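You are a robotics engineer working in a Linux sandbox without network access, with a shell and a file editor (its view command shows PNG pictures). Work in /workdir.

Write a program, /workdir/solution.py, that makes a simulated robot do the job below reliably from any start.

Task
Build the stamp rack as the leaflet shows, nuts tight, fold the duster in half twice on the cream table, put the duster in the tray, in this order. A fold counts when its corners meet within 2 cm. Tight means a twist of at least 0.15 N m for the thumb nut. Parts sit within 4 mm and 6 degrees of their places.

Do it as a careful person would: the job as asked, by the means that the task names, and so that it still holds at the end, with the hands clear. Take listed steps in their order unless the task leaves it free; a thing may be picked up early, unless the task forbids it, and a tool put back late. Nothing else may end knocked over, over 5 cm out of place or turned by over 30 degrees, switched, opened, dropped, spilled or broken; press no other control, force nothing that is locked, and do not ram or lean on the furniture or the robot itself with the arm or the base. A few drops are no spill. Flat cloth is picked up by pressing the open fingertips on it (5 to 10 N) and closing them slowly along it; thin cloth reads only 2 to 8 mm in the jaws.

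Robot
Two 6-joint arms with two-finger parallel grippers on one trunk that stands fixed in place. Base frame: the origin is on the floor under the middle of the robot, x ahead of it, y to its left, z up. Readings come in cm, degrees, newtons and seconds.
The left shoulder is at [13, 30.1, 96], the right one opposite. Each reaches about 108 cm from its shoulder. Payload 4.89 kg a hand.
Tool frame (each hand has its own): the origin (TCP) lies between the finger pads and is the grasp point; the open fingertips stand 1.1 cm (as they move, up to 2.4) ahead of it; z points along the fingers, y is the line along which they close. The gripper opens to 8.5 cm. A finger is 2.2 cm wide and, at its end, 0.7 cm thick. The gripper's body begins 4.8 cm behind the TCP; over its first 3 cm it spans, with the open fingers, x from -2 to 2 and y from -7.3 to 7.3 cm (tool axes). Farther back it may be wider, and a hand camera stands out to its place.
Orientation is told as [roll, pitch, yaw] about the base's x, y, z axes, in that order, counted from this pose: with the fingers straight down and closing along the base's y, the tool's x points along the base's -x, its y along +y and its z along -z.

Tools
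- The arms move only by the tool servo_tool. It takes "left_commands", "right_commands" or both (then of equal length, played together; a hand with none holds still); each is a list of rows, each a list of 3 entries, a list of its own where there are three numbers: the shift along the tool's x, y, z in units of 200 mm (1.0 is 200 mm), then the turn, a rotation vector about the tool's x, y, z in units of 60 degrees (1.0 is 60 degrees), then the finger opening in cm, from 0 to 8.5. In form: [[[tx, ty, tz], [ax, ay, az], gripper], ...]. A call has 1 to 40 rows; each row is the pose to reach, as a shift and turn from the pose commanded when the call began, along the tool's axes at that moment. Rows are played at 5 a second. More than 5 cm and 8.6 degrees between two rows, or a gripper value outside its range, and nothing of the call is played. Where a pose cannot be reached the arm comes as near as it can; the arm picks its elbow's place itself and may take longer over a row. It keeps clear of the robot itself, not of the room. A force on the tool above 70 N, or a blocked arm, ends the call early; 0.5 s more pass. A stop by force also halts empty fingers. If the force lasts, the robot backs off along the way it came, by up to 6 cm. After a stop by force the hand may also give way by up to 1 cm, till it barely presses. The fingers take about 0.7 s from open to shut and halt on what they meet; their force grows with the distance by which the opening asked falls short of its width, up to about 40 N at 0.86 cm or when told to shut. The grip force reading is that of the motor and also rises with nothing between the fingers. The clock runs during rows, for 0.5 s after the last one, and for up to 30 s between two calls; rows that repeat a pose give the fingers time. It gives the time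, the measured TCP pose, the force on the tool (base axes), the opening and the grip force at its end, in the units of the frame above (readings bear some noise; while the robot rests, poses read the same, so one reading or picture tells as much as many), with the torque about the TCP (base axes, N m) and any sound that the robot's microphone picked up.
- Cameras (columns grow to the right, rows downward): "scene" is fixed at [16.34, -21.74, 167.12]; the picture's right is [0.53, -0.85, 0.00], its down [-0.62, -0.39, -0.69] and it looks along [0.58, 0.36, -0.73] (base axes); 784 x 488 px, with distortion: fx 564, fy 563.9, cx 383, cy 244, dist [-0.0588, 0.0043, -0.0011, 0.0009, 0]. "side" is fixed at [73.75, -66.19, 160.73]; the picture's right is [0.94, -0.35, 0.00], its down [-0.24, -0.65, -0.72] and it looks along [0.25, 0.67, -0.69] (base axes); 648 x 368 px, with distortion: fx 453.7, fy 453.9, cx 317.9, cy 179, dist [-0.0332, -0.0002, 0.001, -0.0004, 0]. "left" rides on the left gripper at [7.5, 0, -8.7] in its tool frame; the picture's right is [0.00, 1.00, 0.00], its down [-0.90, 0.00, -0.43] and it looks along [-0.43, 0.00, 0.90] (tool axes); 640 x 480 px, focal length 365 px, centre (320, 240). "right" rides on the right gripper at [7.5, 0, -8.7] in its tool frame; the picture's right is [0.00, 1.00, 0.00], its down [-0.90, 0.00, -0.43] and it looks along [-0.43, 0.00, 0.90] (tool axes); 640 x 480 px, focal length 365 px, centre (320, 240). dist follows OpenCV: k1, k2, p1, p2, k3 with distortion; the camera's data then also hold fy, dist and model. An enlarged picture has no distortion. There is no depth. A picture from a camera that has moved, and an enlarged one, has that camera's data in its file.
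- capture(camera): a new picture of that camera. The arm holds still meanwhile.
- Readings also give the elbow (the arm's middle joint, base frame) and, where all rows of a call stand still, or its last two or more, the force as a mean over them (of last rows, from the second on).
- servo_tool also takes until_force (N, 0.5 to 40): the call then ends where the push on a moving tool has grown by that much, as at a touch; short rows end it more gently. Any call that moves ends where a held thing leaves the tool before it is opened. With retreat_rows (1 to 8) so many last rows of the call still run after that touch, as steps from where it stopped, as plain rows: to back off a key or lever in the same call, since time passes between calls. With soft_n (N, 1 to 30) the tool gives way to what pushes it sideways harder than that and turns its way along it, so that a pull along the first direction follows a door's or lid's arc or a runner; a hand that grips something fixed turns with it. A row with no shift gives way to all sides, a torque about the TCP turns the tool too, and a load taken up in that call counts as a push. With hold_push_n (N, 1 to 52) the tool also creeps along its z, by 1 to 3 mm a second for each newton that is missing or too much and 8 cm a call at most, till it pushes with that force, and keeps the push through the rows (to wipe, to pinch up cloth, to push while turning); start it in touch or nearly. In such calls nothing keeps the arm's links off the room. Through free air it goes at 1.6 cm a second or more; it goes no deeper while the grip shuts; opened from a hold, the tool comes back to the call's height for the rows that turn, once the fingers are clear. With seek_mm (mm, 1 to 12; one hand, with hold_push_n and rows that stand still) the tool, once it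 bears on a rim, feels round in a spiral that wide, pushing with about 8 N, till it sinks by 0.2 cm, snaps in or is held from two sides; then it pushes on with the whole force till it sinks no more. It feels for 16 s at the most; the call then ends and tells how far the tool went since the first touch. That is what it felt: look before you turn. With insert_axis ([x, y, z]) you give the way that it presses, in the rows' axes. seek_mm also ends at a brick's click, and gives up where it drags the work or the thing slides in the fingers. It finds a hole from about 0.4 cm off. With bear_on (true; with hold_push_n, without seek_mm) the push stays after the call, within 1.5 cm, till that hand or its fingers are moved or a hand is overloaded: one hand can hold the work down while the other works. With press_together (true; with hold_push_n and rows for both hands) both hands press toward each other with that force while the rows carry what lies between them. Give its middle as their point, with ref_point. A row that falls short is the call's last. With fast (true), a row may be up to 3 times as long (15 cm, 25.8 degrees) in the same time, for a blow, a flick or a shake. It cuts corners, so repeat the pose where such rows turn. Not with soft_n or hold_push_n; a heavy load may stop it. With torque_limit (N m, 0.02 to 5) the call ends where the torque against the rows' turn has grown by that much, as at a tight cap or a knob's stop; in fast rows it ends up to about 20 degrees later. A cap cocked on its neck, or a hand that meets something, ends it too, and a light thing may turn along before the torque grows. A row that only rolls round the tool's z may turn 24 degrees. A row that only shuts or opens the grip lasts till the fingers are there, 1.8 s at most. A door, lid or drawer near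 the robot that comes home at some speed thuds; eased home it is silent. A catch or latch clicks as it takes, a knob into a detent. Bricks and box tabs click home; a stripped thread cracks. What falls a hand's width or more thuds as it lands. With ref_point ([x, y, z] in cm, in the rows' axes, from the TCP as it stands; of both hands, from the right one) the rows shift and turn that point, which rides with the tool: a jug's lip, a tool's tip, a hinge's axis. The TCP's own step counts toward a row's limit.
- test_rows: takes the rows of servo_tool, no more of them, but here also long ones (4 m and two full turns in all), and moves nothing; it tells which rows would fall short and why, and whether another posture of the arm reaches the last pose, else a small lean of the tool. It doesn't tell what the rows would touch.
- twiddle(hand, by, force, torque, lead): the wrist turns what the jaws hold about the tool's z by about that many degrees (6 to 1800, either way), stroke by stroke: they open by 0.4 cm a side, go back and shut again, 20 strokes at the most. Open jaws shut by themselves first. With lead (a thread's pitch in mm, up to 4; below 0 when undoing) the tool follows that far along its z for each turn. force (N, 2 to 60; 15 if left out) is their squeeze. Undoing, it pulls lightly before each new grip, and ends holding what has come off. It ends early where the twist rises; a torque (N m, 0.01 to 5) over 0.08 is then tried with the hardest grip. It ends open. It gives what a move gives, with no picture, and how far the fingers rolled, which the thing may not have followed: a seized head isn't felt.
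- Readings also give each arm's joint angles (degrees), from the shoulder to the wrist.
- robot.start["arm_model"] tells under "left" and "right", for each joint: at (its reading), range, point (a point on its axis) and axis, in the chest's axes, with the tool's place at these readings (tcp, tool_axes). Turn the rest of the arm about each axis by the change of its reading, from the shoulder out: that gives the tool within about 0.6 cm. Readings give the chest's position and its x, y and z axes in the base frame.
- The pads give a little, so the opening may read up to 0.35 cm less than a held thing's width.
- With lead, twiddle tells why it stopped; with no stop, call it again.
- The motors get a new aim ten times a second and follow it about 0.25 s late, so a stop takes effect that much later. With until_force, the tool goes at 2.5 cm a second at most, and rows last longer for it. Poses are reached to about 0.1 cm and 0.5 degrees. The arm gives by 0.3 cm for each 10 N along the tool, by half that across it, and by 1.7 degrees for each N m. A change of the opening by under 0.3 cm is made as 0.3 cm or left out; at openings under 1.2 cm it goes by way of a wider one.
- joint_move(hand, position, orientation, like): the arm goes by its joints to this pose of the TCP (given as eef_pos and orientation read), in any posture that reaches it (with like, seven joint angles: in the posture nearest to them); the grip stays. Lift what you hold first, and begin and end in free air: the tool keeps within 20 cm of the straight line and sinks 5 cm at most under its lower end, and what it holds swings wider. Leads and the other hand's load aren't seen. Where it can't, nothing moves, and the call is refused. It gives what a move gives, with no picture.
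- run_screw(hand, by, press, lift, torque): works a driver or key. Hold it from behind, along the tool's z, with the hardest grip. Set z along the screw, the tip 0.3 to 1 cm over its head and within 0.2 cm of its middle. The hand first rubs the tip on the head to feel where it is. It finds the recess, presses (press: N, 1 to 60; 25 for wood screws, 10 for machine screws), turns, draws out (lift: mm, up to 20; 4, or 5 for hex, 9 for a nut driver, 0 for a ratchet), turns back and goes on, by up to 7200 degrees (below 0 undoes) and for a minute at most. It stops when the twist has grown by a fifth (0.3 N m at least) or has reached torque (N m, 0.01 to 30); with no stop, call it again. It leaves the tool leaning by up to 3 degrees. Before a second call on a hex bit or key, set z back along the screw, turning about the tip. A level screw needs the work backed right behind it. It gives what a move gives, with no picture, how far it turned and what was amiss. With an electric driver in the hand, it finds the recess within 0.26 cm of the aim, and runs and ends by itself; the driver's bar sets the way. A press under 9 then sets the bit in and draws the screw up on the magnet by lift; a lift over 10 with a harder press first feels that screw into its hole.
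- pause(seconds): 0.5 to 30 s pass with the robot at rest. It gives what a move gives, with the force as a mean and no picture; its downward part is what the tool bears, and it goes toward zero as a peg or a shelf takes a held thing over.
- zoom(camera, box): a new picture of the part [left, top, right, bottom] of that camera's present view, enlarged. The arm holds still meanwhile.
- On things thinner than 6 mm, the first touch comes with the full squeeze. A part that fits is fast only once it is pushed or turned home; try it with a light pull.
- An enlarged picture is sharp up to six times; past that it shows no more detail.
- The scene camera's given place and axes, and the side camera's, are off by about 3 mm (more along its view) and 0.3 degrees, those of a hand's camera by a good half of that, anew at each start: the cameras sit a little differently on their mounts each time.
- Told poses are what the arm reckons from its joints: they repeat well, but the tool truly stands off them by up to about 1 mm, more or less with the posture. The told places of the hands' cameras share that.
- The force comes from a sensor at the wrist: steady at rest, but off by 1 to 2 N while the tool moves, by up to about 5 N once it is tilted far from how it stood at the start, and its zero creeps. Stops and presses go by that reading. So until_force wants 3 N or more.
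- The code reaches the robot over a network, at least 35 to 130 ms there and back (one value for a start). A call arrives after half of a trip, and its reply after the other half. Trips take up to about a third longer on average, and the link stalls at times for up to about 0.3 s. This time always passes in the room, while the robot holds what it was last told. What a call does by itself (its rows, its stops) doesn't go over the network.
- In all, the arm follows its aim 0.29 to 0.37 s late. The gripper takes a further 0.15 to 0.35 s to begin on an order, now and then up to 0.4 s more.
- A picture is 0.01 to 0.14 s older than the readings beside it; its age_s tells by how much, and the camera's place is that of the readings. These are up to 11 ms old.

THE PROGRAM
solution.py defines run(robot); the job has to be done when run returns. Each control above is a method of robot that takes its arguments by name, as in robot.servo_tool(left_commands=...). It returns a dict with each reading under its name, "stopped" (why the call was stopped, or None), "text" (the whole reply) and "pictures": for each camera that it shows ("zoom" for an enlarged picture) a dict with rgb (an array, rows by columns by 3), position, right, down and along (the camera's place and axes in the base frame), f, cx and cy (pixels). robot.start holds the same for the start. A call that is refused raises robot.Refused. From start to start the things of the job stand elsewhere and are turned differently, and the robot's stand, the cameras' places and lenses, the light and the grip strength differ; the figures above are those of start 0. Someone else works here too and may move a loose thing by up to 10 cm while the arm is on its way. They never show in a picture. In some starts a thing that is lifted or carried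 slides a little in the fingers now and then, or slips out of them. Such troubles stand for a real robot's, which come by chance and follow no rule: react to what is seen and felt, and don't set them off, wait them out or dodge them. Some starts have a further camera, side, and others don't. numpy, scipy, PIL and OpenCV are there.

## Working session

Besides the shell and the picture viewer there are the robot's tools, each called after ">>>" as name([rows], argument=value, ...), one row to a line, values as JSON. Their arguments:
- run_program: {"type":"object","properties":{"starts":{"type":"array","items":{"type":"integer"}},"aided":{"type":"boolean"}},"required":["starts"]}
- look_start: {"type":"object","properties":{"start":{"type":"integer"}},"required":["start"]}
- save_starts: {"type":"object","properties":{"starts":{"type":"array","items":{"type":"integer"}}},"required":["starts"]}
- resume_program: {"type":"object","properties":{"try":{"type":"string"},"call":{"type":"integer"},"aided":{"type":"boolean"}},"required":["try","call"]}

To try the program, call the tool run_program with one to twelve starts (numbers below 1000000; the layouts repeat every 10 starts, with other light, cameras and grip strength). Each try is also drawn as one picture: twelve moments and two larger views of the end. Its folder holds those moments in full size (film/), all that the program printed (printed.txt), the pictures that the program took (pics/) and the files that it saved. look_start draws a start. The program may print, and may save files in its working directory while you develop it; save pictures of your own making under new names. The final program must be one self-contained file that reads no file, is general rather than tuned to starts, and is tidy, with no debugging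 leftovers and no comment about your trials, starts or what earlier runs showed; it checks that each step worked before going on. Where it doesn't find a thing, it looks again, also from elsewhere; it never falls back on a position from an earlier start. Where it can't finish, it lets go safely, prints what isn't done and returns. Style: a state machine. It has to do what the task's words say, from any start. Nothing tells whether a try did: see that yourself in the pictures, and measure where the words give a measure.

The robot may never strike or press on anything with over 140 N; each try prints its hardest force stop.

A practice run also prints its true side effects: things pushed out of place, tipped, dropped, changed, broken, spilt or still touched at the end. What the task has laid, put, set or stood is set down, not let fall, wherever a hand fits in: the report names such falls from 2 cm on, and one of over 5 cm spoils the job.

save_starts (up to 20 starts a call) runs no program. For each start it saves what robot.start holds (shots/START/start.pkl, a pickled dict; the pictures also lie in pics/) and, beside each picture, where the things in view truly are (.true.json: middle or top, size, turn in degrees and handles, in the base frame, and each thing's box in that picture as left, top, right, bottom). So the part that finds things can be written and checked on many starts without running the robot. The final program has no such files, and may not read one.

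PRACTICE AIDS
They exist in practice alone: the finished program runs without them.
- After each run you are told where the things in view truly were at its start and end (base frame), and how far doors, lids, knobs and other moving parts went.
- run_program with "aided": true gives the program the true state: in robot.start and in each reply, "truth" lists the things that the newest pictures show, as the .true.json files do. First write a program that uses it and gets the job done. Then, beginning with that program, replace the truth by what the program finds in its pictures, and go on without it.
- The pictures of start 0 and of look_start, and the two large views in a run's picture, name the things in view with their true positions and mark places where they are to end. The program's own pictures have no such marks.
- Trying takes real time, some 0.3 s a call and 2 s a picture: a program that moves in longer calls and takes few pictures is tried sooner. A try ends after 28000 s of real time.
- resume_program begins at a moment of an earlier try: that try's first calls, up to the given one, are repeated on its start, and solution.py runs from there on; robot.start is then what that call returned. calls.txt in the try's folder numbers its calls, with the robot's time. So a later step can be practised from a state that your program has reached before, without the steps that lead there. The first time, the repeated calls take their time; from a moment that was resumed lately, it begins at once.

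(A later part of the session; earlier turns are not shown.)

>>> run_program(starts=[194,195,196,197,198,199,200,201,202,203], aided=true)

```text
start 194: the program ran to its end; ended at 988 s after 564 calls; force stops 0; side effects: none; picture: runs/064_start194/film.png
truly, at the start (base frame, cm): stamp rack base middle [95.8, 41.4, 75.1], turned -93.0 degrees; small ink pad middle [98.2, 61.9, 74.8], turned -83.0 degrees; rack post middle [86.5, 59.0, 80.0], turned -90.0 degrees; rack post middle [86.5, 41.0, 80.0], turned -90.0 degrees; slotted bar middle [72.5, 50.0, 76.9], turned -90.0 degrees; round stamp middle [85.5, 50.0, 78.5], turned -90.0 degrees; round stamp middle [99.4, 65.4, 76.4], turned 156.0 degrees; round stamp middle [85.5, 54.6, 78.5], turned -90.0 degrees; thumb nut middle [82.4, 41.0, 76.3], turned 107.0 degrees; thumb nut middle [64.9, 44.5, 74.7], turned -92.0 degrees; stamp knob middle [87.4, 36.5, 75.1], turned -120.0 degrees; stamp knob middle [79.0, 50.0, 76.7], turned 90.0 degrees; stamp knob middle [72.8, 29.5, 75.2], turned -137.0 degrees; duster middle [86.4, 9.7, 75.6], its own corners [[81.6, 0.6, 74.1], [77.9, 10.7, 74.1], [91.4, 14.9, 74.1], [97.9, 7.7, 74.4]], 33% lying open; cream table top [103.5, 19.0, 74.0], turned -90.0 degrees; duster tray top [86.6, -19.5, 74.4], turned -107.0 degrees
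truly, at the end (base frame, cm): stamp rack base middle [93.7, 42.8, 75.1], turned -90.0 degrees; small ink pad middle [93.7, 42.8, 76.4], turned 89.0 degrees; rack post middle [93.7, 51.5, 80.2], turned -92.0 degrees; rack post middle [93.6, 34.0, 80.2], turned -92.0 degrees; slotted bar middle [93.4, 42.8, 84.7], turned -90.0 degrees; round stamp middle [93.7, 47.8, 83.2], turned -91.0 degrees; round stamp middle [93.6, 42.8, 83.2], turned -91.0 degrees; round stamp middle [93.7, 37.7, 83.2], turned -91.0 degrees; thumb nut middle [93.7, 51.5, 85.7], turned 81.0 degrees; thumb nut middle [93.6, 34.0, 85.7], turned -129.0 degrees; stamp knob middle [93.7, 47.8, 86.4], turned -123.0 degrees; stamp knob middle [93.6, 42.8, 86.4], turned 164.0 degrees; stamp knob middle [93.7, 37.7, 86.4], turned 70.0 degrees; duster middle [88.8, -19.3, 74.8], its own corners [[81.6, -26.3, 74.8], [81.3, -26.3, 74.6], [81.5, -26.4, 74.5], [81.8, -25.8, 75.7]], 27% lying open; cream table top [103.5, 19.0, 74.0], turned -90.0 degrees; duster tray top [86.6, -19.5, 74.4], turned -107.0 degrees
[513 870s] >> smoothed 24 858 35.6x24.9 [22.7 24.4 34.4 35.6 41.5 42.8]
[530 917s] >> strip 424 36.0x12.5 [ 0.7  1.6 35.3 35.3 35.5 35.5]
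[546 951s] >> packet 216 17.7x12.7 [0.2 0.4 0.5 0.9 1.2 1.4]
[563 985s] >> tray 212 17.6x12.6 [0.2 0.3 0.4 1.  1.3 1.4]
[564 988s] >> The job is done.
[564 988s] >> END real 1650 pics 160

start 195: the program ran to its end; ended at 939 s after 569 calls; force stops 0; side effects: none; picture: runs/064_start195/film.png
truly, at the start (base frame, cm): stamp rack base middle [91.3, 39.4, 75.1], turned -89.0 degrees; small ink pad middle [92.0, 58.9, 74.8], turned -76.0 degrees; rack post middle [81.5, 59.0, 80.0], turned -90.0 degrees; rack post middle [81.5, 41.0, 80.0], turned -90.0 degrees; slotted bar middle [67.5, 50.0, 76.9], turned -90.0 degrees; round stamp middle [80.5, 50.0, 78.5], turned -90.0 degrees; round stamp middle [85.2, 36.6, 75.6], turned -54.0 degrees; round stamp middle [80.5, 54.6, 78.5], turned -90.0 degrees; thumb nut middle [73.3, 64.3, 74.7], turned 36.0 degrees; thumb nut middle [95.7, 61.8, 74.7], turned -127.0 degrees; stamp knob middle [74.6, 31.4, 75.1], turned 179.0 degrees; stamp knob middle [74.0, 50.0, 76.7], turned 90.0 degrees; stamp knob middle [90.6, 52.9, 75.1], turned 164.0 degrees; duster middle [81.3, 7.0, 75.7], its own corners [[70.6, 1.3, 74.1], [73.6, 13.3, 75.0], [87.1, 8.0, 74.1], [81.7, -0.1, 76.6]], 34% lying open; cream table top [98.5, 19.0, 74.0], turned -90.0 degrees; duster tray top [78.1, -20.2, 74.4], turned -84.0 degrees
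truly, at the end (base frame, cm): stamp rack base middle [91.0, 39.5, 75.1], turned -88.0 degrees; small ink pad middle [91.0, 39.5, 76.4], turned -88.0 degrees; rack post middle [90.7, 48.3, 80.2], turned -89.0 degrees; rack post middle [91.4, 30.7, 80.2], turned -89.0 degrees; slotted bar middle [90.9, 39.5, 84.7], turned -87.0 degrees; round stamp middle [90.9, 44.5, 83.2], turned -85.0 degrees; round stamp middle [91.1, 39.5, 83.2], turned -84.0 degrees; round stamp middle [91.3, 34.5, 83.2], turned -85.0 degrees; thumb nut middle [91.4, 30.7, 85.7], turned -60.0 degrees; thumb nut middle [90.7, 48.3, 85.7], turned -160.0 degrees; stamp knob middle [90.9, 44.5, 86.4], turned -89.0 degrees; stamp knob middle [91.2, 39.5, 86.4], turned 168.0 degrees; stamp knob middle [91.3, 34.5, 86.4], turned -37.0 degrees; duster middle [79.8, -19.0, 74.8], its own corners [[76.2, -28.3, 74.5], [76.0, -28.2, 75.1], [76.5, -28.3, 74.9], [76.0, -28.5, 74.7]], 26% lying open; cream table top [98.5, 19.0, 74.0], turned -90.0 degrees; duster tray top [78.1, -20.2, 74.4], turned -84.0 degrees
[518 827s] >> smoothed 24 846 35.5x24.6 [24.4 24.8 34.8 35.6 42.6 43.2]
[535 870s] >> strip 421 36.0x12.5 [ 0.4  0.8 35.4 35.4 35.4 35.4]
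[551 903s] >> packet 221 17.8x13.0 [0.3 0.5 0.6 0.7 0.9 1.1]
[568 936s] >> tray 213 17.6x12.7 [0.3 0.5 0.5 0.5 0.6 0.6]
[569 939s] >> The job is done.
[569 939s] >> END real 1497 pics 159

start 196: the program ran to its end; ended at 964 s after 544 calls; force stops 0; side effects: none; picture: runs/064_start196/film.png
truly, at the start (base frame, cm): stamp rack base middle [92.4, 40.3, 75.1], turned -77.0 degrees; small ink pad middle [91.9, 64.5, 74.8], turned -65.0 degrees; rack post middle [81.5, 64.0, 80.0], turned -90.0 degrees; rack post middle [81.5, 46.0, 80.0], turned -90.0 degrees; slotted bar middle [67.5, 55.0, 76.9], turned -90.0 degrees; round stamp middle [80.5, 55.0, 78.5], turned -90.0 degrees; round stamp middle [69.5, 72.3, 76.9], turned 36.0 degrees; round stamp middle [80.5, 59.6, 78.5], turned -90.0 degrees; thumb nut middle [75.0, 64.5, 76.3], turned 90.0 degrees; thumb nut middle [77.7, 35.4, 74.7], turned -25.0 degrees; stamp knob middle [76.5, 72.7, 75.1], turned 9.0 degrees; stamp knob middle [74.0, 55.0, 76.7], turned 90.0 degrees; stamp knob middle [90.6, 69.9, 75.2], turned -154.0 degrees; duster middle [83.9, 16.7, 75.8], its own corners [[79.1, 6.0, 74.1], [74.8, 15.0, 74.7], [89.9, 22.7, 74.1], [93.0, 15.7, 74.1]], 31% lying open; cream table top [98.5, 24.0, 74.0], turned -90.0 degrees; duster tray top [78.1, -15.1, 74.4], turned -103.0 degrees
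truly, at the end (base frame, cm): stamp rack base middle [92.1, 40.5, 75.1], turned -77.0 degrees; small ink pad middle [92.1, 40.6, 76.4], turned -77.0 degrees; rack post middle [90.2, 49.1, 80.2], turned -79.0 degrees; rack post middle [94.1, 32.0, 80.2], turned -79.0 degrees; slotted bar middle [91.9, 40.5, 84.7], turned -77.0 degrees; round stamp middle [91.0, 45.4, 83.2], turned -74.0 degrees; round stamp middle [92.1, 40.6, 83.2], turned -76.0 degrees; round stamp middle [93.3, 35.7, 83.2], turned -75.0 degrees; thumb nut middle [90.2, 49.1, 85.7], turned 78.0 degrees; thumb nut middle [94.1, 32.0, 85.7], turned -29.0 degrees; stamp knob middle [91.0, 45.4, 86.4], turned -98.0 degrees; stamp knob middle [92.1, 40.6, 86.4], turned -2.0 degrees; stamp knob middle [93.3, 35.7, 86.4], turned -143.0 degrees; duster middle [79.7, -14.7, 74.8], its own corners [[73.4, -22.8, 74.9], [73.4, -22.9, 74.7], [73.5, -22.9, 74.5], [73.6, -22.5, 75.9]], 27% lying open; cream table top [98.5, 24.0, 74.0], turned -90.0 degrees; duster tray top [78.1, -15.1, 74.4], turned -103.0 degrees
[493 849s] >> smoothed 24 853 35.6x24.8 [23.6 24.6 35.4 35.6 42.7 43.1]
[510 892s] >> strip 424 35.9x12.5 [ 0.3  1.  35.4 35.5 35.7 35.8]
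[526 926s] >> packet 215 17.7x12.8 [0.2 0.4 0.6 0.9 1.2 1.5]
[543 961s] >> tray 213 17.7x12.8 [0.2 0.2 0.4 1.1 1.3 1.5]
[544 964s] >> The job is done.
[544 964s] >> END real 1570 pics 154

start 197: the program ran to its end; ended at 970 s after 550 calls; force stops 0; side effects: none; picture: runs/064_start197/film.png
truly, at the start (base frame, cm): stamp rack base middle [91.1, 51.8, 75.1], turned -93.0 degrees; small ink pad middle [90.8, 69.1, 74.8], turned -94.0 degrees; rack post middle [81.5, 69.0, 80.0], turned -90.0 degrees; rack post middle [81.5, 51.0, 80.0], turned -90.0 degrees; slotted bar middle [67.5, 60.0, 76.9], turned -90.0 degrees; round stamp middle [80.5, 60.0, 78.5], turned -90.0 degrees; round stamp middle [61.3, 59.9, 76.9], turned 66.0 degrees; round stamp middle [80.5, 64.6, 78.5], turned -90.0 degrees; thumb nut middle [93.1, 76.1, 74.7], turned 141.0 degrees; thumb nut middle [82.5, 54.9, 76.3], turned 74.0 degrees; stamp knob middle [78.8, 43.3, 75.1], turned 36.0 degrees; stamp knob middle [74.0, 60.0, 76.7], turned 90.0 degrees; stamp knob middle [77.8, 77.2, 75.1], turned -104.0 degrees; duster middle [85.2, 24.9, 75.8], its own corners [[79.4, 17.8, 74.1], [76.5, 26.5, 74.6], [91.5, 30.0, 74.1], [90.5, 14.0, 74.1]], 33% lying open; cream table top [98.5, 29.0, 74.0], turned -90.0 degrees; duster tray top [80.0, -9.5, 74.4], turned -87.0 degrees
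truly, at the end (base frame, cm): stamp rack base middle [90.7, 52.0, 75.1], turned -93.0 degrees; small ink pad middle [90.7, 52.0, 76.4], turned -93.0 degrees; rack post middle [91.2, 60.7, 80.2], turned -95.0 degrees; rack post middle [90.3, 43.2, 80.2], turned -95.0 degrees; slotted bar middle [90.5, 52.0, 84.7], turned -92.0 degrees; round stamp middle [91.0, 57.0, 83.2], turned -90.0 degrees; round stamp middle [90.7, 52.0, 83.2], turned -89.0 degrees; round stamp middle [90.6, 46.9, 83.2], turned -91.0 degrees; thumb nut middle [91.2, 60.7, 85.7], turned 74.0 degrees; thumb nut middle [90.3, 43.2, 85.7], turned 83.0 degrees; stamp knob middle [91.0, 57.0, 86.4], turned 108.0 degrees; stamp knob middle [90.7, 52.0, 86.4], turned 147.0 degrees; stamp knob middle [90.6, 46.9, 86.4], turned -46.0 degrees; duster middle [82.6, -8.1, 75.0], its own corners [[79.0, -17.1, 74.5], [79.0, -17.5, 75.2], [79.6, -17.6, 74.8], [78.4, -17.3, 74.9]], 26% lying open; cream table top [98.5, 29.0, 74.0], turned -90.0 degrees; duster tray top [80.0, -9.5, 74.4], turned -87.0 degrees
[499 854s] >> smoothed 24 854 35.8x24.8 [23.9 24.4 34.9 35.5 42.7 42.7]
[516 898s] >> strip 418 36.0x12.5 [ 0.7  1.8 35.4 35.4 35.5 35.5]
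[532 932s] >> packet 222 18.0x12.9 [0.7 0.7 1.  1.  1.  1.3]
[549 967s] >> tray 212 17.6x12.8 [0.7 0.7 0.7 0.8 0.8 1.2]
[550 970s] >> The job is done.
[550 970s] >> END real 1536 pics 151

start 198: the program ran to its end; ended at 1053 s after 629 calls; force stops 0; side effects: none; picture: runs/064_start198/film.png
truly, at the start (base frame, cm): stamp rack base middle [94.6, 53.1, 75.1], turned -90.0 degrees; small ink pad middle [90.1, 70.1, 74.8], turned -88.0 degrees; rack post middle [81.5, 74.0, 80.0], turned -90.0 degrees; rack post middle [81.5, 56.0, 80.0], turned -90.0 degrees; slotted bar middle [67.5, 65.0, 76.9], turned -90.0 degrees; round stamp middle [80.5, 65.0, 78.5], turned -90.0 degrees; round stamp middle [76.0, 50.6, 76.9], turned -86.0 degrees; round stamp middle [80.5, 69.6, 78.5], turned -90.0 degrees; thumb nut middle [91.9, 79.8, 74.7], turned -64.0 degrees; thumb nut middle [60.9, 66.4, 74.7], turned 48.0 degrees; stamp knob middle [68.1, 79.3, 75.1], turned 76.0 degrees; stamp knob middle [74.0, 65.0, 76.7], turned 90.0 degrees; stamp knob middle [84.4, 82.6, 75.1], turned -4.0 degrees; duster middle [78.7, 22.1, 76.0], its own corners [[72.4, 17.9, 74.1], [71.4, 27.4, 75.8], [83.4, 24.0, 74.1], [86.2, 13.7, 74.1]], 31% lying open; cream table top [98.5, 34.0, 74.0], turned -90.0 degrees; duster tray top [76.2, -5.1, 74.4], turned -70.0 degrees
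truly, at the end (base frame, cm): stamp rack base middle [91.4, 53.9, 75.1], turned -90.0 degrees; small ink pad middle [91.3, 54.0, 76.4], turned -90.0 degrees; rack post middle [91.4, 62.7, 80.2], turned -91.0 degrees; rack post middle [91.4, 45.2, 80.2], turned -91.0 degrees; slotted bar middle [91.2, 54.0, 84.7], turned -89.0 degrees; round stamp middle [91.3, 59.0, 83.2], turned -87.0 degrees; round stamp middle [91.3, 53.9, 83.2], turned -86.0 degrees; round stamp middle [91.5, 48.9, 83.2], turned -87.0 degrees; thumb nut middle [91.4, 62.7, 85.7], turned -126.0 degrees; thumb nut middle [91.4, 45.2, 85.7], turned 0.0 degrees; stamp knob middle [91.3, 53.9, 86.4], turned 77.0 degrees; stamp knob middle [91.3, 59.0, 86.4], turned 149.0 degrees; stamp knob middle [91.5, 48.9, 86.4], turned -42.0 degrees; duster middle [78.5, -3.5, 74.8], its own corners [[76.6, -13.5, 74.5], [76.0, -13.4, 75.1], [76.3, -13.3, 74.8], [76.4, -13.5, 74.6]], 27% lying open; cream table top [98.5, 34.0, 74.0], turned -90.0 degrees; duster tray top [76.2, -5.1, 74.4], turned -70.0 degrees
[578 939s] >> smoothed 24 844 35.4x24.9 [24.2 24.8 35.  35.7 42.9 43.1]
[595 982s] >> strip 422 36.0x12.5 [ 0.4  0.8 35.4 35.5 35.7 35.8]
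[611 1018s] >> packet 220 17.9x13.0 [0.4 0.5 0.6 0.8 0.9 1.4]
[628 1051s] >> tray 212 17.5x12.7 [0.2 0.3 0.4 0.5 0.6 0.9]
[629 1053s] >> The job is done.
[629 1053s] >> END real 1723 pics 165

start 199: the program ran to its end; ended at 992 s after 566 calls; force stops 0; side effects: none; picture: runs/064_start199/film.png
truly, at the start (base frame, cm): stamp rack base middle [93.0, 42.6, 75.1], turned -104.0 degrees; small ink pad middle [90.2, 64.2, 74.8], turned -74.0 degrees; rack post middle [81.5, 64.0, 80.0], turned -90.0 degrees; rack post middle [81.5, 46.0, 80.0], turned -90.0 degrees; slotted bar middle [67.5, 55.0, 76.9], turned -90.0 degrees; round stamp middle [80.5, 55.0, 78.5], turned -90.0 degrees; round stamp middle [74.0, 39.4, 76.9], turned 53.0 degrees; round stamp middle [80.5, 59.6, 78.5], turned -90.0 degrees; thumb nut middle [77.6, 65.6, 76.3], turned 49.0 degrees; thumb nut middle [88.7, 73.3, 74.7], turned 46.0 degrees; stamp knob middle [81.2, 37.2, 75.1], turned 55.0 degrees; stamp knob middle [74.0, 55.0, 76.7], turned 90.0 degrees; stamp knob middle [99.5, 67.4, 75.1], turned -52.0 degrees; duster middle [86.3, 14.2, 75.4], its own corners [[81.3, 7.6, 74.1], [78.2, 16.0, 76.4], [91.8, 19.6, 74.1], [96.5, 11.1, 74.1]], 32% lying open; cream table top [98.5, 24.0, 74.0], turned -90.0 degrees; duster tray top [81.6, -14.4, 74.4], turned -73.0 degrees
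truly, at the end (base frame, cm): stamp rack base middle [92.8, 42.8, 75.1], turned -104.0 degrees; small ink pad middle [92.8, 42.8, 76.4], turned -103.0 degrees; rack post middle [94.9, 51.4, 80.2], turned -106.0 degrees; rack post middle [90.7, 34.3, 80.2], turned -105.0 degrees; slotted bar middle [92.5, 42.8, 84.7], turned -104.0 degrees; round stamp middle [93.9, 47.6, 83.2], turned -101.0 degrees; round stamp middle [92.7, 42.8, 83.2], turned -100.0 degrees; round stamp middle [91.5, 37.8, 83.2], turned -101.0 degrees; thumb nut middle [94.9, 51.4, 85.7], turned 35.0 degrees; thumb nut middle [90.7, 34.3, 85.7], turned -29.0 degrees; stamp knob middle [93.9, 47.6, 86.4], turned 132.0 degrees; stamp knob middle [92.7, 42.8, 86.4], turned 152.0 degrees; stamp knob middle [91.5, 37.8, 86.4], turned -6.0 degrees; duster middle [83.8, -12.8, 74.8], its own corners [[81.8, -22.8, 74.5], [81.7, -22.5, 75.6], [81.8, -22.8, 74.8], [81.7, -22.9, 74.7]], 26% lying open; cream table top [98.5, 24.0, 74.0], turned -90.0 degrees; duster tray top [81.6, -14.4, 74.4], turned -73.0 degrees
[515 879s] >> smoothed 24 864 35.9x25.0 [24.1 24.7 35.6 35.8 43.1 43.3]
[532 922s] >> strip 423 36.0x12.5 [ 0.7  0.9 35.7 35.7 35.8 35.8]
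[548 956s] >> packet 219 17.9x12.8 [0.3 0.5 0.6 0.8 1.1 1.3]
[565 989s] >> tray 210 17.5x12.7 [0.2 0.2 0.3 0.9 1.  1.1]
[566 992s] >> The job is done.
[566 992s] >> END real 1683 pics 165

start 200: the program ran to its end; ended at 1475 s after 755 calls; force stops 0; side effects: none; picture: runs/064_start200/film.png
truly, at the start (base frame, cm): stamp rack base middle [90.7, 48.0, 75.1], turned -90.0 degrees; small ink pad middle [90.5, 68.0, 74.8], turned -90.0 degrees; rack post middle [81.5, 69.0, 80.0], turned -90.0 degrees; rack post middle [81.5, 51.0, 80.0], turned -90.0 degrees; slotted bar middle [67.5, 60.0, 76.9], turned -90.0 degrees; round stamp middle [80.5, 60.0, 78.5], turned -90.0 degrees; round stamp middle [73.7, 43.9, 76.9], turned -76.0 degrees; round stamp middle [80.5, 64.6, 78.5], turned -90.0 degrees; thumb nut middle [83.6, 73.4, 74.7], turned -115.0 degrees; thumb nut middle [62.2, 51.2, 74.7], turned -169.0 degrees; stamp knob middle [87.6, 62.7, 75.1], turned -34.0 degrees; stamp knob middle [74.0, 60.0, 76.7], turned 90.0 degrees; stamp knob middle [76.1, 52.8, 76.7], turned -120.0 degrees; duster middle [82.4, 24.0, 75.9], its own corners [[76.5, 17.2, 74.1], [73.1, 26.1, 75.0], [86.7, 27.1, 74.1], [90.4, 15.4, 74.1]], 32% lying open; cream table top [98.5, 29.0, 74.0], turned -90.0 degrees; duster tray top [82.2, -10.0, 74.4], turned -65.0 degrees
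truly, at the end (base frame, cm): stamp rack base middle [90.4, 48.3, 75.1], turned -89.0 degrees; small ink pad middle [90.3, 48.3, 76.4], turned -90.0 degrees; rack post middle [90.3, 57.0, 80.2], turned -91.0 degrees; rack post middle [90.5, 39.5, 80.2], turned -91.0 degrees; slotted bar middle [90.2, 48.2, 84.7], turned -89.0 degrees; round stamp middle [90.3, 53.2, 83.2], turned -87.0 degrees; round stamp middle [90.3, 48.2, 83.2], turned -90.0 degrees; round stamp middle [90.5, 43.1, 83.2], turned -88.0 degrees; thumb nut middle [90.3, 57.0, 85.7], turned 160.0 degrees; thumb nut middle [90.5, 39.5, 85.7], turned 174.0 degrees; stamp knob middle [90.5, 43.1, 86.4], turned 86.0 degrees; stamp knob middle [90.3, 53.2, 86.4], turned 149.0 degrees; stamp knob middle [90.3, 48.2, 86.4], turned -45.0 degrees; duster middle [84.2, -7.8, 74.9], its own corners [[83.0, -18.2, 74.6], [83.2, -17.5, 74.9], [83.6, -17.5, 75.3], [83.2, -17.9, 74.5]], 27% lying open; cream table top [98.5, 29.0, 74.0], turned -90.0 degrees; duster tray top [82.2, -10.0, 74.4], turned -65.0 degrees
[704 1356s] >> view 22 704 35.8x20.8 [16.5 18.9 30.8 34.7 36.7 37.6]
[721 1403s] >> strip 420 36.1x12.4 [ 0.7  1.5 34.4 34.4 35.2 35.2]
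[737 1438s] >> packet 216 17.7x12.8 [0.5 0.5 0.6 0.8 1.  1.1]
[754 1472s] >> tray 213 17.6x12.7 [0.4 0.6 0.6 0.8 1.  1.2]
[755 1475s] >> The job is done.
[755 1475s] >> END real 3280 pics 202

start 201: the program ran to its end; ended at 1026 s after 571 calls; force stops 0; side effects: none; picture: runs/064_start201/film.png
truly, at the start (base frame, cm): stamp rack base middle [95.4, 47.2, 75.1], turned -90.0 degrees; small ink pad middle [97.6, 65.9, 74.8], turned -70.0 degrees; rack post middle [86.5, 64.0, 80.0], turned -90.0 degrees; rack post middle [86.5, 46.0, 80.0], turned -90.0 degrees; slotted bar middle [72.5, 55.0, 76.9], turned -90.0 degrees; round stamp middle [85.5, 55.0, 78.5], turned -90.0 degrees; round stamp middle [78.8, 63.8, 78.5], turned 44.0 degrees; round stamp middle [85.5, 59.6, 78.5], turned -90.0 degrees; thumb nut middle [74.1, 39.8, 74.7], turned 69.0 degrees; thumb nut middle [85.4, 39.1, 74.7], turned -44.0 degrees; stamp knob middle [97.0, 71.2, 75.1], turned 21.0 degrees; stamp knob middle [79.0, 55.0, 76.7], turned 90.0 degrees; stamp knob middle [65.2, 52.0, 75.1], turned -142.0 degrees; duster middle [83.2, 11.2, 75.8], its own corners [[77.2, 2.0, 74.1], [75.5, 13.2, 75.9], [88.6, 15.6, 74.1], [93.4, 7.1, 74.4]], 29% lying open; cream table top [103.5, 24.0, 74.0], turned -90.0 degrees; duster tray top [81.7, -15.4, 74.4], turned -84.0 degrees
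truly, at the end (base frame, cm): stamp rack base middle [93.9, 44.9, 75.1], turned -90.0 degrees; small ink pad middle [93.9, 44.9, 76.4], turned 89.0 degrees; rack post middle [94.0, 53.7, 80.2], turned -92.0 degrees; rack post middle [93.9, 36.2, 80.2], turned -92.0 degrees; slotted bar middle [93.7, 45.0, 84.7], turned -91.0 degrees; round stamp middle [94.0, 49.9, 83.2], turned -91.0 degrees; round stamp middle [93.9, 45.0, 83.2], turned -94.0 degrees; round stamp middle [93.9, 39.9, 83.2], turned -88.0 degrees; thumb nut middle [93.9, 36.2, 85.7], turned 50.0 degrees; thumb nut middle [94.0, 53.7, 85.7], turned -59.0 degrees; stamp knob middle [94.0, 39.9, 86.4], turned 95.0 degrees; stamp knob middle [94.0, 49.9, 86.4], turned 166.0 degrees; stamp knob middle [93.9, 45.0, 86.4], turned -83.0 degrees; duster middle [84.1, -14.4, 74.8], its own corners [[80.0, -23.6, 74.5], [79.7, -23.4, 75.1], [79.8, -23.7, 74.8], [79.8, -23.8, 74.6]], 26% lying open; cream table top [103.5, 24.0, 74.0], turned -90.0 degrees; duster tray top [81.7, -15.4, 74.4], turned -84.0 degrees
[520 908s] >> smoothed 24 859 35.6x24.9 [24.6 24.7 34.9 35.8 43.  43.2]
[537 953s] >> strip 425 36.0x12.5 [ 0.6  0.8 35.4 35.4 35.6 35.6]
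[553 988s] >> packet 222 18.0x12.9 [0.2 0.5 0.6 0.7 0.8 1.2]
[570 1024s] >> tray 212 17.5x12.8 [0.2 0.3 0.4 0.4 0.6 0.7]
[571 1026s] >> The job is done.
[571 1026s] >> END real 1742 pics 151

start 202: the program ran to its end; ended at 1154 s after 630 calls; force stops 0; side effects: none; picture: runs/064_start202/film.png
truly, at the start (base frame, cm): stamp rack base middle [94.9, 41.6, 75.1], turned -91.0 degrees; small ink pad middle [89.6, 62.4, 74.8], turned -101.0 degrees; rack post middle [81.5, 64.0, 80.0], turned -90.0 degrees; rack post middle [81.5, 46.0, 80.0], turned -90.0 degrees; slotted bar middle [67.5, 55.0, 76.9], turned -90.0 degrees; round stamp middle [80.5, 55.0, 78.5], turned -90.0 degrees; round stamp middle [86.8, 53.0, 75.4], turned -180.0 degrees; round stamp middle [80.5, 59.6, 78.5], turned -90.0 degrees; thumb nut middle [71.3, 68.7, 75.2], turned 179.0 degrees; thumb nut middle [88.4, 72.0, 74.7], turned -73.0 degrees; stamp knob middle [76.8, 43.4, 76.7], turned 3.0 degrees; stamp knob middle [74.0, 55.0, 76.7], turned 90.0 degrees; stamp knob middle [60.2, 53.9, 75.1], turned 81.0 degrees; duster middle [86.0, 9.7, 76.0], its own corners [[78.9, 2.6, 74.1], [79.4, 14.1, 76.5], [92.1, 12.5, 74.1], [92.6, 1.4, 74.2]], 29% lying open; cream table top [98.5, 24.0, 74.0], turned -90.0 degrees; duster tray top [77.7, -13.9, 74.4], turned -51.0 degrees
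truly, at the end (base frame, cm): stamp rack base middle [94.5, 41.9, 75.1], turned -90.0 degrees; small ink pad middle [94.5, 41.9, 76.4], turned -90.0 degrees; rack post middle [94.5, 50.6, 80.2], turned -91.0 degrees; rack post middle [94.5, 33.1, 80.2], turned -92.0 degrees; slotted bar middle [94.2, 41.9, 84.7], turned -90.0 degrees; round stamp middle [94.4, 46.8, 83.2], turned -87.0 degrees; round stamp middle [94.4, 41.8, 83.2], turned -87.0 degrees; round stamp middle [94.4, 36.8, 83.2], turned -88.0 degrees; thumb nut middle [94.4, 50.6, 85.7], turned 151.0 degrees; thumb nut middle [94.5, 33.1, 85.7], turned -123.0 degrees; stamp knob middle [94.4, 46.8, 86.4], turned 77.0 degrees; stamp knob middle [94.4, 36.8, 86.4], turned 165.0 degrees; stamp knob middle [94.4, 41.8, 86.4], turned 141.0 degrees; duster middle [79.5, -11.3, 74.8], its own corners [[81.2, -21.3, 75.2], [80.8, -21.5, 75.2], [80.6, -21.0, 74.5], [80.6, -21.4, 75.4]], 26% lying open; cream table top [98.5, 24.0, 74.0], turned -90.0 degrees; duster tray top [78.0, -13.6, 74.4], turned -53.0 degrees
[579 1039s] >> view 24 746 35.8x21.6 [18.6 20.  33.7 35.5 39.3 40. ]
[596 1084s] >> strip 421 36.1x12.5 [ 0.5  1.3 35.2 35.2 35.4 35.4]
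[612 1119s] >> packet 217 17.9x12.7 [0.2 0.5 0.6 0.6 0.7 0.9]
[629 1151s] >> tray 212 17.6x12.7 [0.3 0.4 0.6 0.9 1.  1. ]
[630 1154s] >> The job is done.
[630 1154s] >> END real 2052 pics 173

start 203: the program ran to its end; ended at 1055 s after 611 calls; force stops 0; side effects: none; picture: runs/064_start203/film.png
truly, at the start (base frame, cm): stamp rack base middle [98.6, 39.3, 75.1], turned -97.0 degrees; small ink pad middle [95.9, 57.0, 74.8], turned -95.0 degrees; rack post middle [86.5, 59.0, 80.0], turned -90.0 degrees; rack post middle [86.5, 41.0, 80.0], turned -90.0 degrees; slotted bar middle [72.5, 50.0, 76.9], turned -90.0 degrees; round stamp middle [85.5, 50.0, 78.5], turned -90.0 degrees; round stamp middle [75.9, 35.8, 76.9], turned -66.0 degrees; round stamp middle [85.5, 54.6, 78.5], turned -90.0 degrees; thumb nut middle [88.6, 34.5, 74.7], turned 10.0 degrees; thumb nut middle [79.2, 63.9, 75.2], turned -6.0 degrees; stamp knob middle [82.5, 31.0, 75.1], turned 129.0 degrees; stamp knob middle [79.0, 50.0, 76.7], turned 90.0 degrees; stamp knob middle [94.5, 63.5, 75.1], turned 15.0 degrees; duster middle [92.5, 12.8, 75.7], its own corners [[87.4, 2.7, 74.1], [84.5, 14.2, 76.2], [95.0, 18.3, 74.1], [104.7, 8.1, 74.5]], 36% lying open; cream table top [103.5, 19.0, 74.0], turned -90.0 degrees; duster tray top [85.1, -16.9, 74.4], turned -79.0 degrees
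truly, at the end (base frame, cm): stamp rack base middle [94.1, 39.2, 75.1], turned -93.0 degrees; small ink pad middle [94.1, 39.2, 76.4], turned -93.0 degrees; rack post middle [94.6, 47.9, 80.2], turned -95.0 degrees; rack post middle [93.6, 30.4, 80.2], turned -95.0 degrees; slotted bar middle [93.9, 39.2, 84.7], turned -93.0 degrees; round stamp middle [94.5, 44.1, 83.2], turned -90.0 degrees; round stamp middle [94.1, 39.2, 83.2], turned -93.0 degrees; round stamp middle [93.8, 34.1, 83.2], turned -91.0 degrees; thumb nut middle [93.6, 30.4, 85.7], turned -69.0 degrees; thumb nut middle [94.6, 47.9, 85.7], turned -26.0 degrees; stamp knob middle [94.1, 39.2, 86.4], turned -144.0 degrees; stamp knob middle [94.5, 44.1, 86.4], turned 162.0 degrees; stamp knob middle [93.8, 34.1, 86.4], turned 74.0 degrees; duster middle [87.6, -16.3, 74.8], its own corners [[83.7, -25.6, 74.8], [83.8, -25.7, 74.6], [84.0, -25.7, 74.5], [84.3, -25.3, 76.6]], 26% lying open; cream table top [103.5, 19.0, 74.0], turned -90.0 degrees; duster tray top [85.4, -17.3, 74.4], turned -79.0 degrees
[560 942s] >> smoothed 24 850 35.7x24.9 [23.8 24.6 35.3 35.3 42.7 42.9]
[577 984s] >> strip 419 35.9x12.5 [ 0.8  2.1 35.2 35.3 35.7 35.8]
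[593 1019s] >> packet 221 17.9x13.0 [0.2 0.8 0.8 3.  3.3 3.3]
[610 1052s] >> tray 212 17.6x12.7 [0.2 0.2 0.4 1.9 2.1 2.2]
[611 1055s] >> The job is done.
[611 1055s] >> END real 1758 pics 157
```

```bash
cd /workdir && for s in 194 195 196 197 198 199 200 201 202 203; do echo "== $s"; grep -E ">> [a-z_]+:|!!" runs/064_start$s/log.txt | grep -v snap | cut -c1-150 | head -8; grep -E "\] (stroke|tight) " runs/064_start$s/log.txt | awk '/stroke/{l=$0; if(t!=""){print t; t=""}} /tight/{if(l!=""){print l; l=""; n=0} n++; t=$0" n="n} END{print t}' | cut -c1-140; grep -E "\] rack " runs/064_start$s/log.txt | cut -c1-100; done
```

```text
== 194
[217 358s] stroke nut 2173 [93.65 33.97 87.69] [ 0.6 -0.2  0.2] -0.12 True
[225 369s] tight nut -33 0.51 [-1.2 -0.1  8.4] 0.36 n=5
[267 468s] stroke nut 2159 [93.61 51.55 87.72] [-0.2 -0.9 -0.1] -0.09 True
[277 482s] tight nut -41 0.35 [-0.7 -1.2  7.8] 0.27 n=7
[232 375s] rack bar 0.86 [-0.04 -0.06  0.  ]
[284 488s] rack bar 0.84 [ 0.06 -0.01  0.  ]
[446 720s] rack bar 0.73 [ 0.01 -0.03  0.  ]
== 195
[58 77s] !! stopped in row 34 (left hand): the held thing left the tool; the commanded pose is now the measured one
[59 78s] >> place_base: the knob slipped out of the fingers
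[192 304s] stroke nut 2173 [91.42 30.64 87.64] [1.3 0.  0.5] -0.12 True
[199 314s] tight nut -22 0.41 [0.7 0.  6.8] 0.28 n=4
[251 421s] stroke nut 2180 [90.51 48.23 87.63] [ 0.3 -0.5 -0.2] -0.12 True
[263 435s] tight nut -65 0.10 [0.1 0.2 7.1] 0.06 n=9
[264 436s] stroke nut 2183 [90.58 48.28 87.45] [0.4 0.6 0.4] -0.16 True
[268 443s] tight nut -44 0.49 [ 0.4 -0.5  7.6] 0.25 n=1
[72 92s] rack base 0.71 [0.03 0.02 0.  ]
[206 320s] rack bar 0.84 [-0.13  0.08  0.  ]
[275 449s] rack bar 0.81 [0.11 0.1  0.  ]
[443 673s] rack bar 0.75 [-0.03  0.06  0.  ]
== 196
[227 396s] !! stopped in row 6 (left hand): the held thing left the tool; the commanded pose is now the measured one
[228 398s] >> assemble: the red stamp slipped out of the fingers
[137 237s] stroke nut 2165 [94.06 31.93 87.66] [ 1.1 -1.1  0.2] -0.12 True
[148 251s] tight nut -23 0.24 [ 1.  -1.8  8. ] 0.28 n=8
[197 360s] stroke nut 2154 [90.11 49.03 87.68] [ 0.2 -0.1 -0.4] -0.13 True
[206 372s] tight nut -15 0.41 [-0.1  0.1  7.9] 0.27 n=6
[155 257s] rack bar 0.84 [-0.12 -0.05  0.  ]
[213 378s] rack bar 0.83 [0.14 0.1  0.  ]
[241 412s] rack bar 0.83 [0.02 0.02 0.  ]
[418 690s] rack bar 0.69 [-0.    0.07  0.  ]
== 197
[235 420s] >> assemble: the red stamp is no longer where it was
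[143 247s] stroke nut 2166 [90.31 43.2  87.68] [0.4 0.3 0.5] -0.11 True
[152 260s] tight nut -36 0.49 [ 0.7 -1.5  6.8] 0.32 n=6
[213 394s] stroke nut 2162 [91.07 60.73 87.7 ] [0.1 0.4 0.2] -0.10 True
[224 408s] tight nut -54 0.36 [-0.2 -2.1  8.3] 0.31 n=8
[159 266s] rack bar 0.84 [-0.03 -0.04  0.  ]
[231 415s] rack bar 0.85 [ 0.06 -0.01  0.  ]
[248 434s] rack bar 0.81 [0.01 0.06 0.  ]
[424 693s] rack bar 0.78 [0.01 0.02 0.  ]
== 198
[286 486s] >> assemble: the nut does not get tight
[170 282s] stroke nut 2174 [91.47 45.13 87.69] [-0.2 -0.6  0.3] -0.09 True
[181 295s] tight nut -54 0.11 [-0.9 -2.9  7. ] 0.09 n=8
[182 296s] stroke nut 2177 [91.45 45.04 87.45] [0.6 0.  0.2] -0.03 True
[190 307s] tight nut -64 0.26 [-1.  -0.2  6.8] 0.26 n=5
[251 439s] stroke nut 2169 [91.22 62.67 87.76] [0.  0.1 0.1] -0.14 True
[263 454s] tight nut -66 0.14 [ 0.1 -0.8  6.6] 0.11 n=9
[264 455s] stroke nut 2171 [91.25 62.68 87.49] [ 0.1 -0.2  0.2] -0.06 True
[273 467s] tight nut -70 0.11 [-0.8 -0.6  6.9] 0.20 n=6
[274 469s] stroke nut 2205 [91.3  62.68 87.44] [-0.7  0.5  1.4] -0.05 True
[284 483s] tight nut -74 0.13 [-0.4 -1.2  6.3] 0.18 n=7
[306 509s] stroke nut 7 [91.36 62.7  87.47] [-0.4 -0.7  1.4] -0.11 True
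[315 520s] tight nut -42 0.11 [-0.5 -0.3  8. ] 0.02 n=6
[316 521s] stroke nut 8 [91.37 62.68 87.47] [-0.2 -0.1  0.3] -0.10 True
[321 529s] tight nut -49 0.41 [ 0.  -1.   7.1] 0.24 n=2
[197 315s] rack bar 0.84 [-0.14 -0.11  0.  ]
[299 499s] rack bar 0.82 [-0.03  0.07  0.  ]
[328 535s] rack bar 0.83 [0.07 0.02 0.  ]
[503 781s] rack bar 0.75 [ 0.02 -0.02  0.  ]
== 199
[112 160s] !! stopped in row 5 (left hand): the held thing left the tool; the commanded pose is now the measured one
[113 162s] >> assemble: the nut slipped out of the fingers
[249 431s] !! stopped in row 4 (left hand): the held thing left the tool; the commanded pose is now the measured one
[250 432s] >> assemble: the red stamp slipped out of the fingers
[162 272s] stroke nut 2169 [90.78 34.31 87.72] [-0.5 -0.6  0. ] -0.09 True
[175 289s] tight nut -64 0.14 [-0.5 -0.5  7.4] 0.12 n=10
[176 290s] stroke nut 2184 [90.67 34.3  87.38] [ 0.  -0.1 -0.7] -0.06 True
[182 300s] tight nut -54 0.39 [-1.4  0.   6.7] 0.31 n=3
[224 400s] stroke nut 2166 [94.8  51.43 87.64] [-0.1  1.1 -0.3] -0.03 True
[228 407s] tight nut -30 0.50 [-0.7  0.   7.7] 0.27 n=1
[126 176s] rack bar 0.90 [0.03 0.06 0.  ]
[189 307s] rack bar 0.88 [-0.07 -0.09  0.  ]
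[235 414s] rack bar 0.86 [-0.01  0.01  0.  ]
[263 447s] rack bar 0.85 [0.01 0.01 0.  ]
[440 723s] rack bar 0.75 [0.03 0.02 0.  ]
== 200
[21 30s] >> assemble: the pad is no longer where it was
[500 895s] >> fold_twice: not all of the duster's corners are in the fingers
[530 968s] !! stopped in row 7 (left hand): the held thing left the tool; the commanded pose is now the measured one
[532 970s] >> catch_corner: the duster is not in the fingers
[533 972s] !! left hand out of reach, approached as far as the arm can: row 4 (row 4: joint 3 at its end (1 is at the shoulder); short by 2.0 cm and 0
[583 1063s] >> catch_corner: the duster is not in the fingers
[584 1065s] !! stopped in row 8 (left hand): the held thing left the tool; the commanded pose is now the measured one
[586 1076s] >> set_duster_down: the duster is not in the fingers
[155 265s] stroke nut 2172 [90.48 39.31 87.73] [ 0.5 -1.2  0.3] -0.10 True
[163 276s] tight nut -34 0.48 [-0.4 -4.   6.6] 0.31 n=5
[213 387s] stroke nut 2150 [90.16 56.86 87.66] [0.6 0.  0.1] -0.12 True
[222 400s] tight nut -28 0.52 [ 0.9 -0.6  6. ] 0.29 n=6
[34 46s] rack base 0.69 [ 0.03 -0.02  0.  ]
[170 283s] rack bar 0.87 [-0.12 -0.07  0.  ]
[229 406s] rack bar 0.83 [0.13 0.09 0.  ]
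[371 604s] rack bar 0.75 [0.03 0.07 0.  ]
== 201
[143 224s] >> assemble: the fingers did not get the nut squarely
[195 338s] stroke nut 2177 [93.79 36.11 87.71] [ 0.1 -0.2  0.1] -0.05 True
[206 354s] tight nut -53 0.12 [-1.1  0.3  4.8] 0.04 n=8
[207 355s] stroke nut 2181 [93.83 36.12 87.45] [0.  1.1 0. ] -0.12 True
[217 369s] tight nut -74 0.13 [-0.3  1.1  5.7] 0.15 n=7
[218 371s] stroke nut 2199 [93.82 36.06 87.39] [-0.9  0.8  1.1] -0.05 True
[226 382s] tight nut -64 0.18 [-0.4  0.7  6.4] 0.21 n=5
[268 486s] stroke nut 2162 [93.84 53.69 87.65] [-0.4  0.6 -0.3] -0.12 True
[280 503s] tight nut -54 0.13 [-0.5  1.9  6.8] -0.01 n=9
[281 504s] stroke nut 2167 [93.87 53.8  87.44] [-0.3  0.7  0.1] -0.24 True
[289 516s] tight nut -64 0.29 [-0.6  0.3  6.5] 0.27 n=5
[156 240s] rack bar 0.89 [0.02 0.08 0.  ]
[233 390s] rack bar 0.88 [0.   0.04 0.  ]
[296 523s] rack bar 0.86 [0.   0.07 0.  ]
[445 748s] rack bar 0.76 [0.07 0.06 0.  ]
== 202
[333 570s] !! stopped in row 15 (left hand): the held thing left the tool; the commanded pose is now the measured one
[334 571s] >> assemble: the green stamp slipped out of the fingers
[514 879s] >> spread: the duster is not in the fingers
[144 256s] stroke nut 2165 [94.54 33.04 87.67] [0.  0.  0.3] -0.07 True
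[153 268s] tight nut -27 0.51 [-0.8  0.   8. ] 0.30 n=6
[214 403s] stroke nut 2122 [94.39 50.65 87.74] [ 0.6  1.2 -0.3] -0.08 True
[230 424s] tight nut -32 0.46 [ 1.1 -0.9  7.7] 0.32 n=13
[160 274s] rack bar 0.85 [-0.02 -0.11  0.  ]
[237 431s] rack bar 0.87 [-0.01  0.04  0.  ]
[347 586s] rack bar 0.76 [-0.03 -0.04  0.  ]
[462 763s] rack bar 0.75 [-0.06  0.02  0.  ]
== 203
[214 357s] >> assemble: the fingers did not get the nut squarely
[174 294s] stroke nut 2171 [93.53 30.37 87.66] [ 0.7 -0.3  0.8] -0.10 True
[182 306s] tight nut -28 0.49 [-0.5 -0.3  7. ] 0.28 n=5
[266 472s] stroke nut 2163 [94.53 47.94 87.68] [ 0.1 -0.5  0.5] -0.08 True
[273 482s] tight nut -26 0.52 [ 0.  -0.2  6.8] 0.32 n=4
[189 312s] rack bar 0.83 [-0.04  0.01  0.  ]
[227 374s] rack bar 0.83 [-0.03 -0.02  0.  ]
[280 489s] rack bar 0.83 [0.05 0.03 0.  ]
[487 770s] rack bar 0.72 [-0.02  0.07  0.  ]
```

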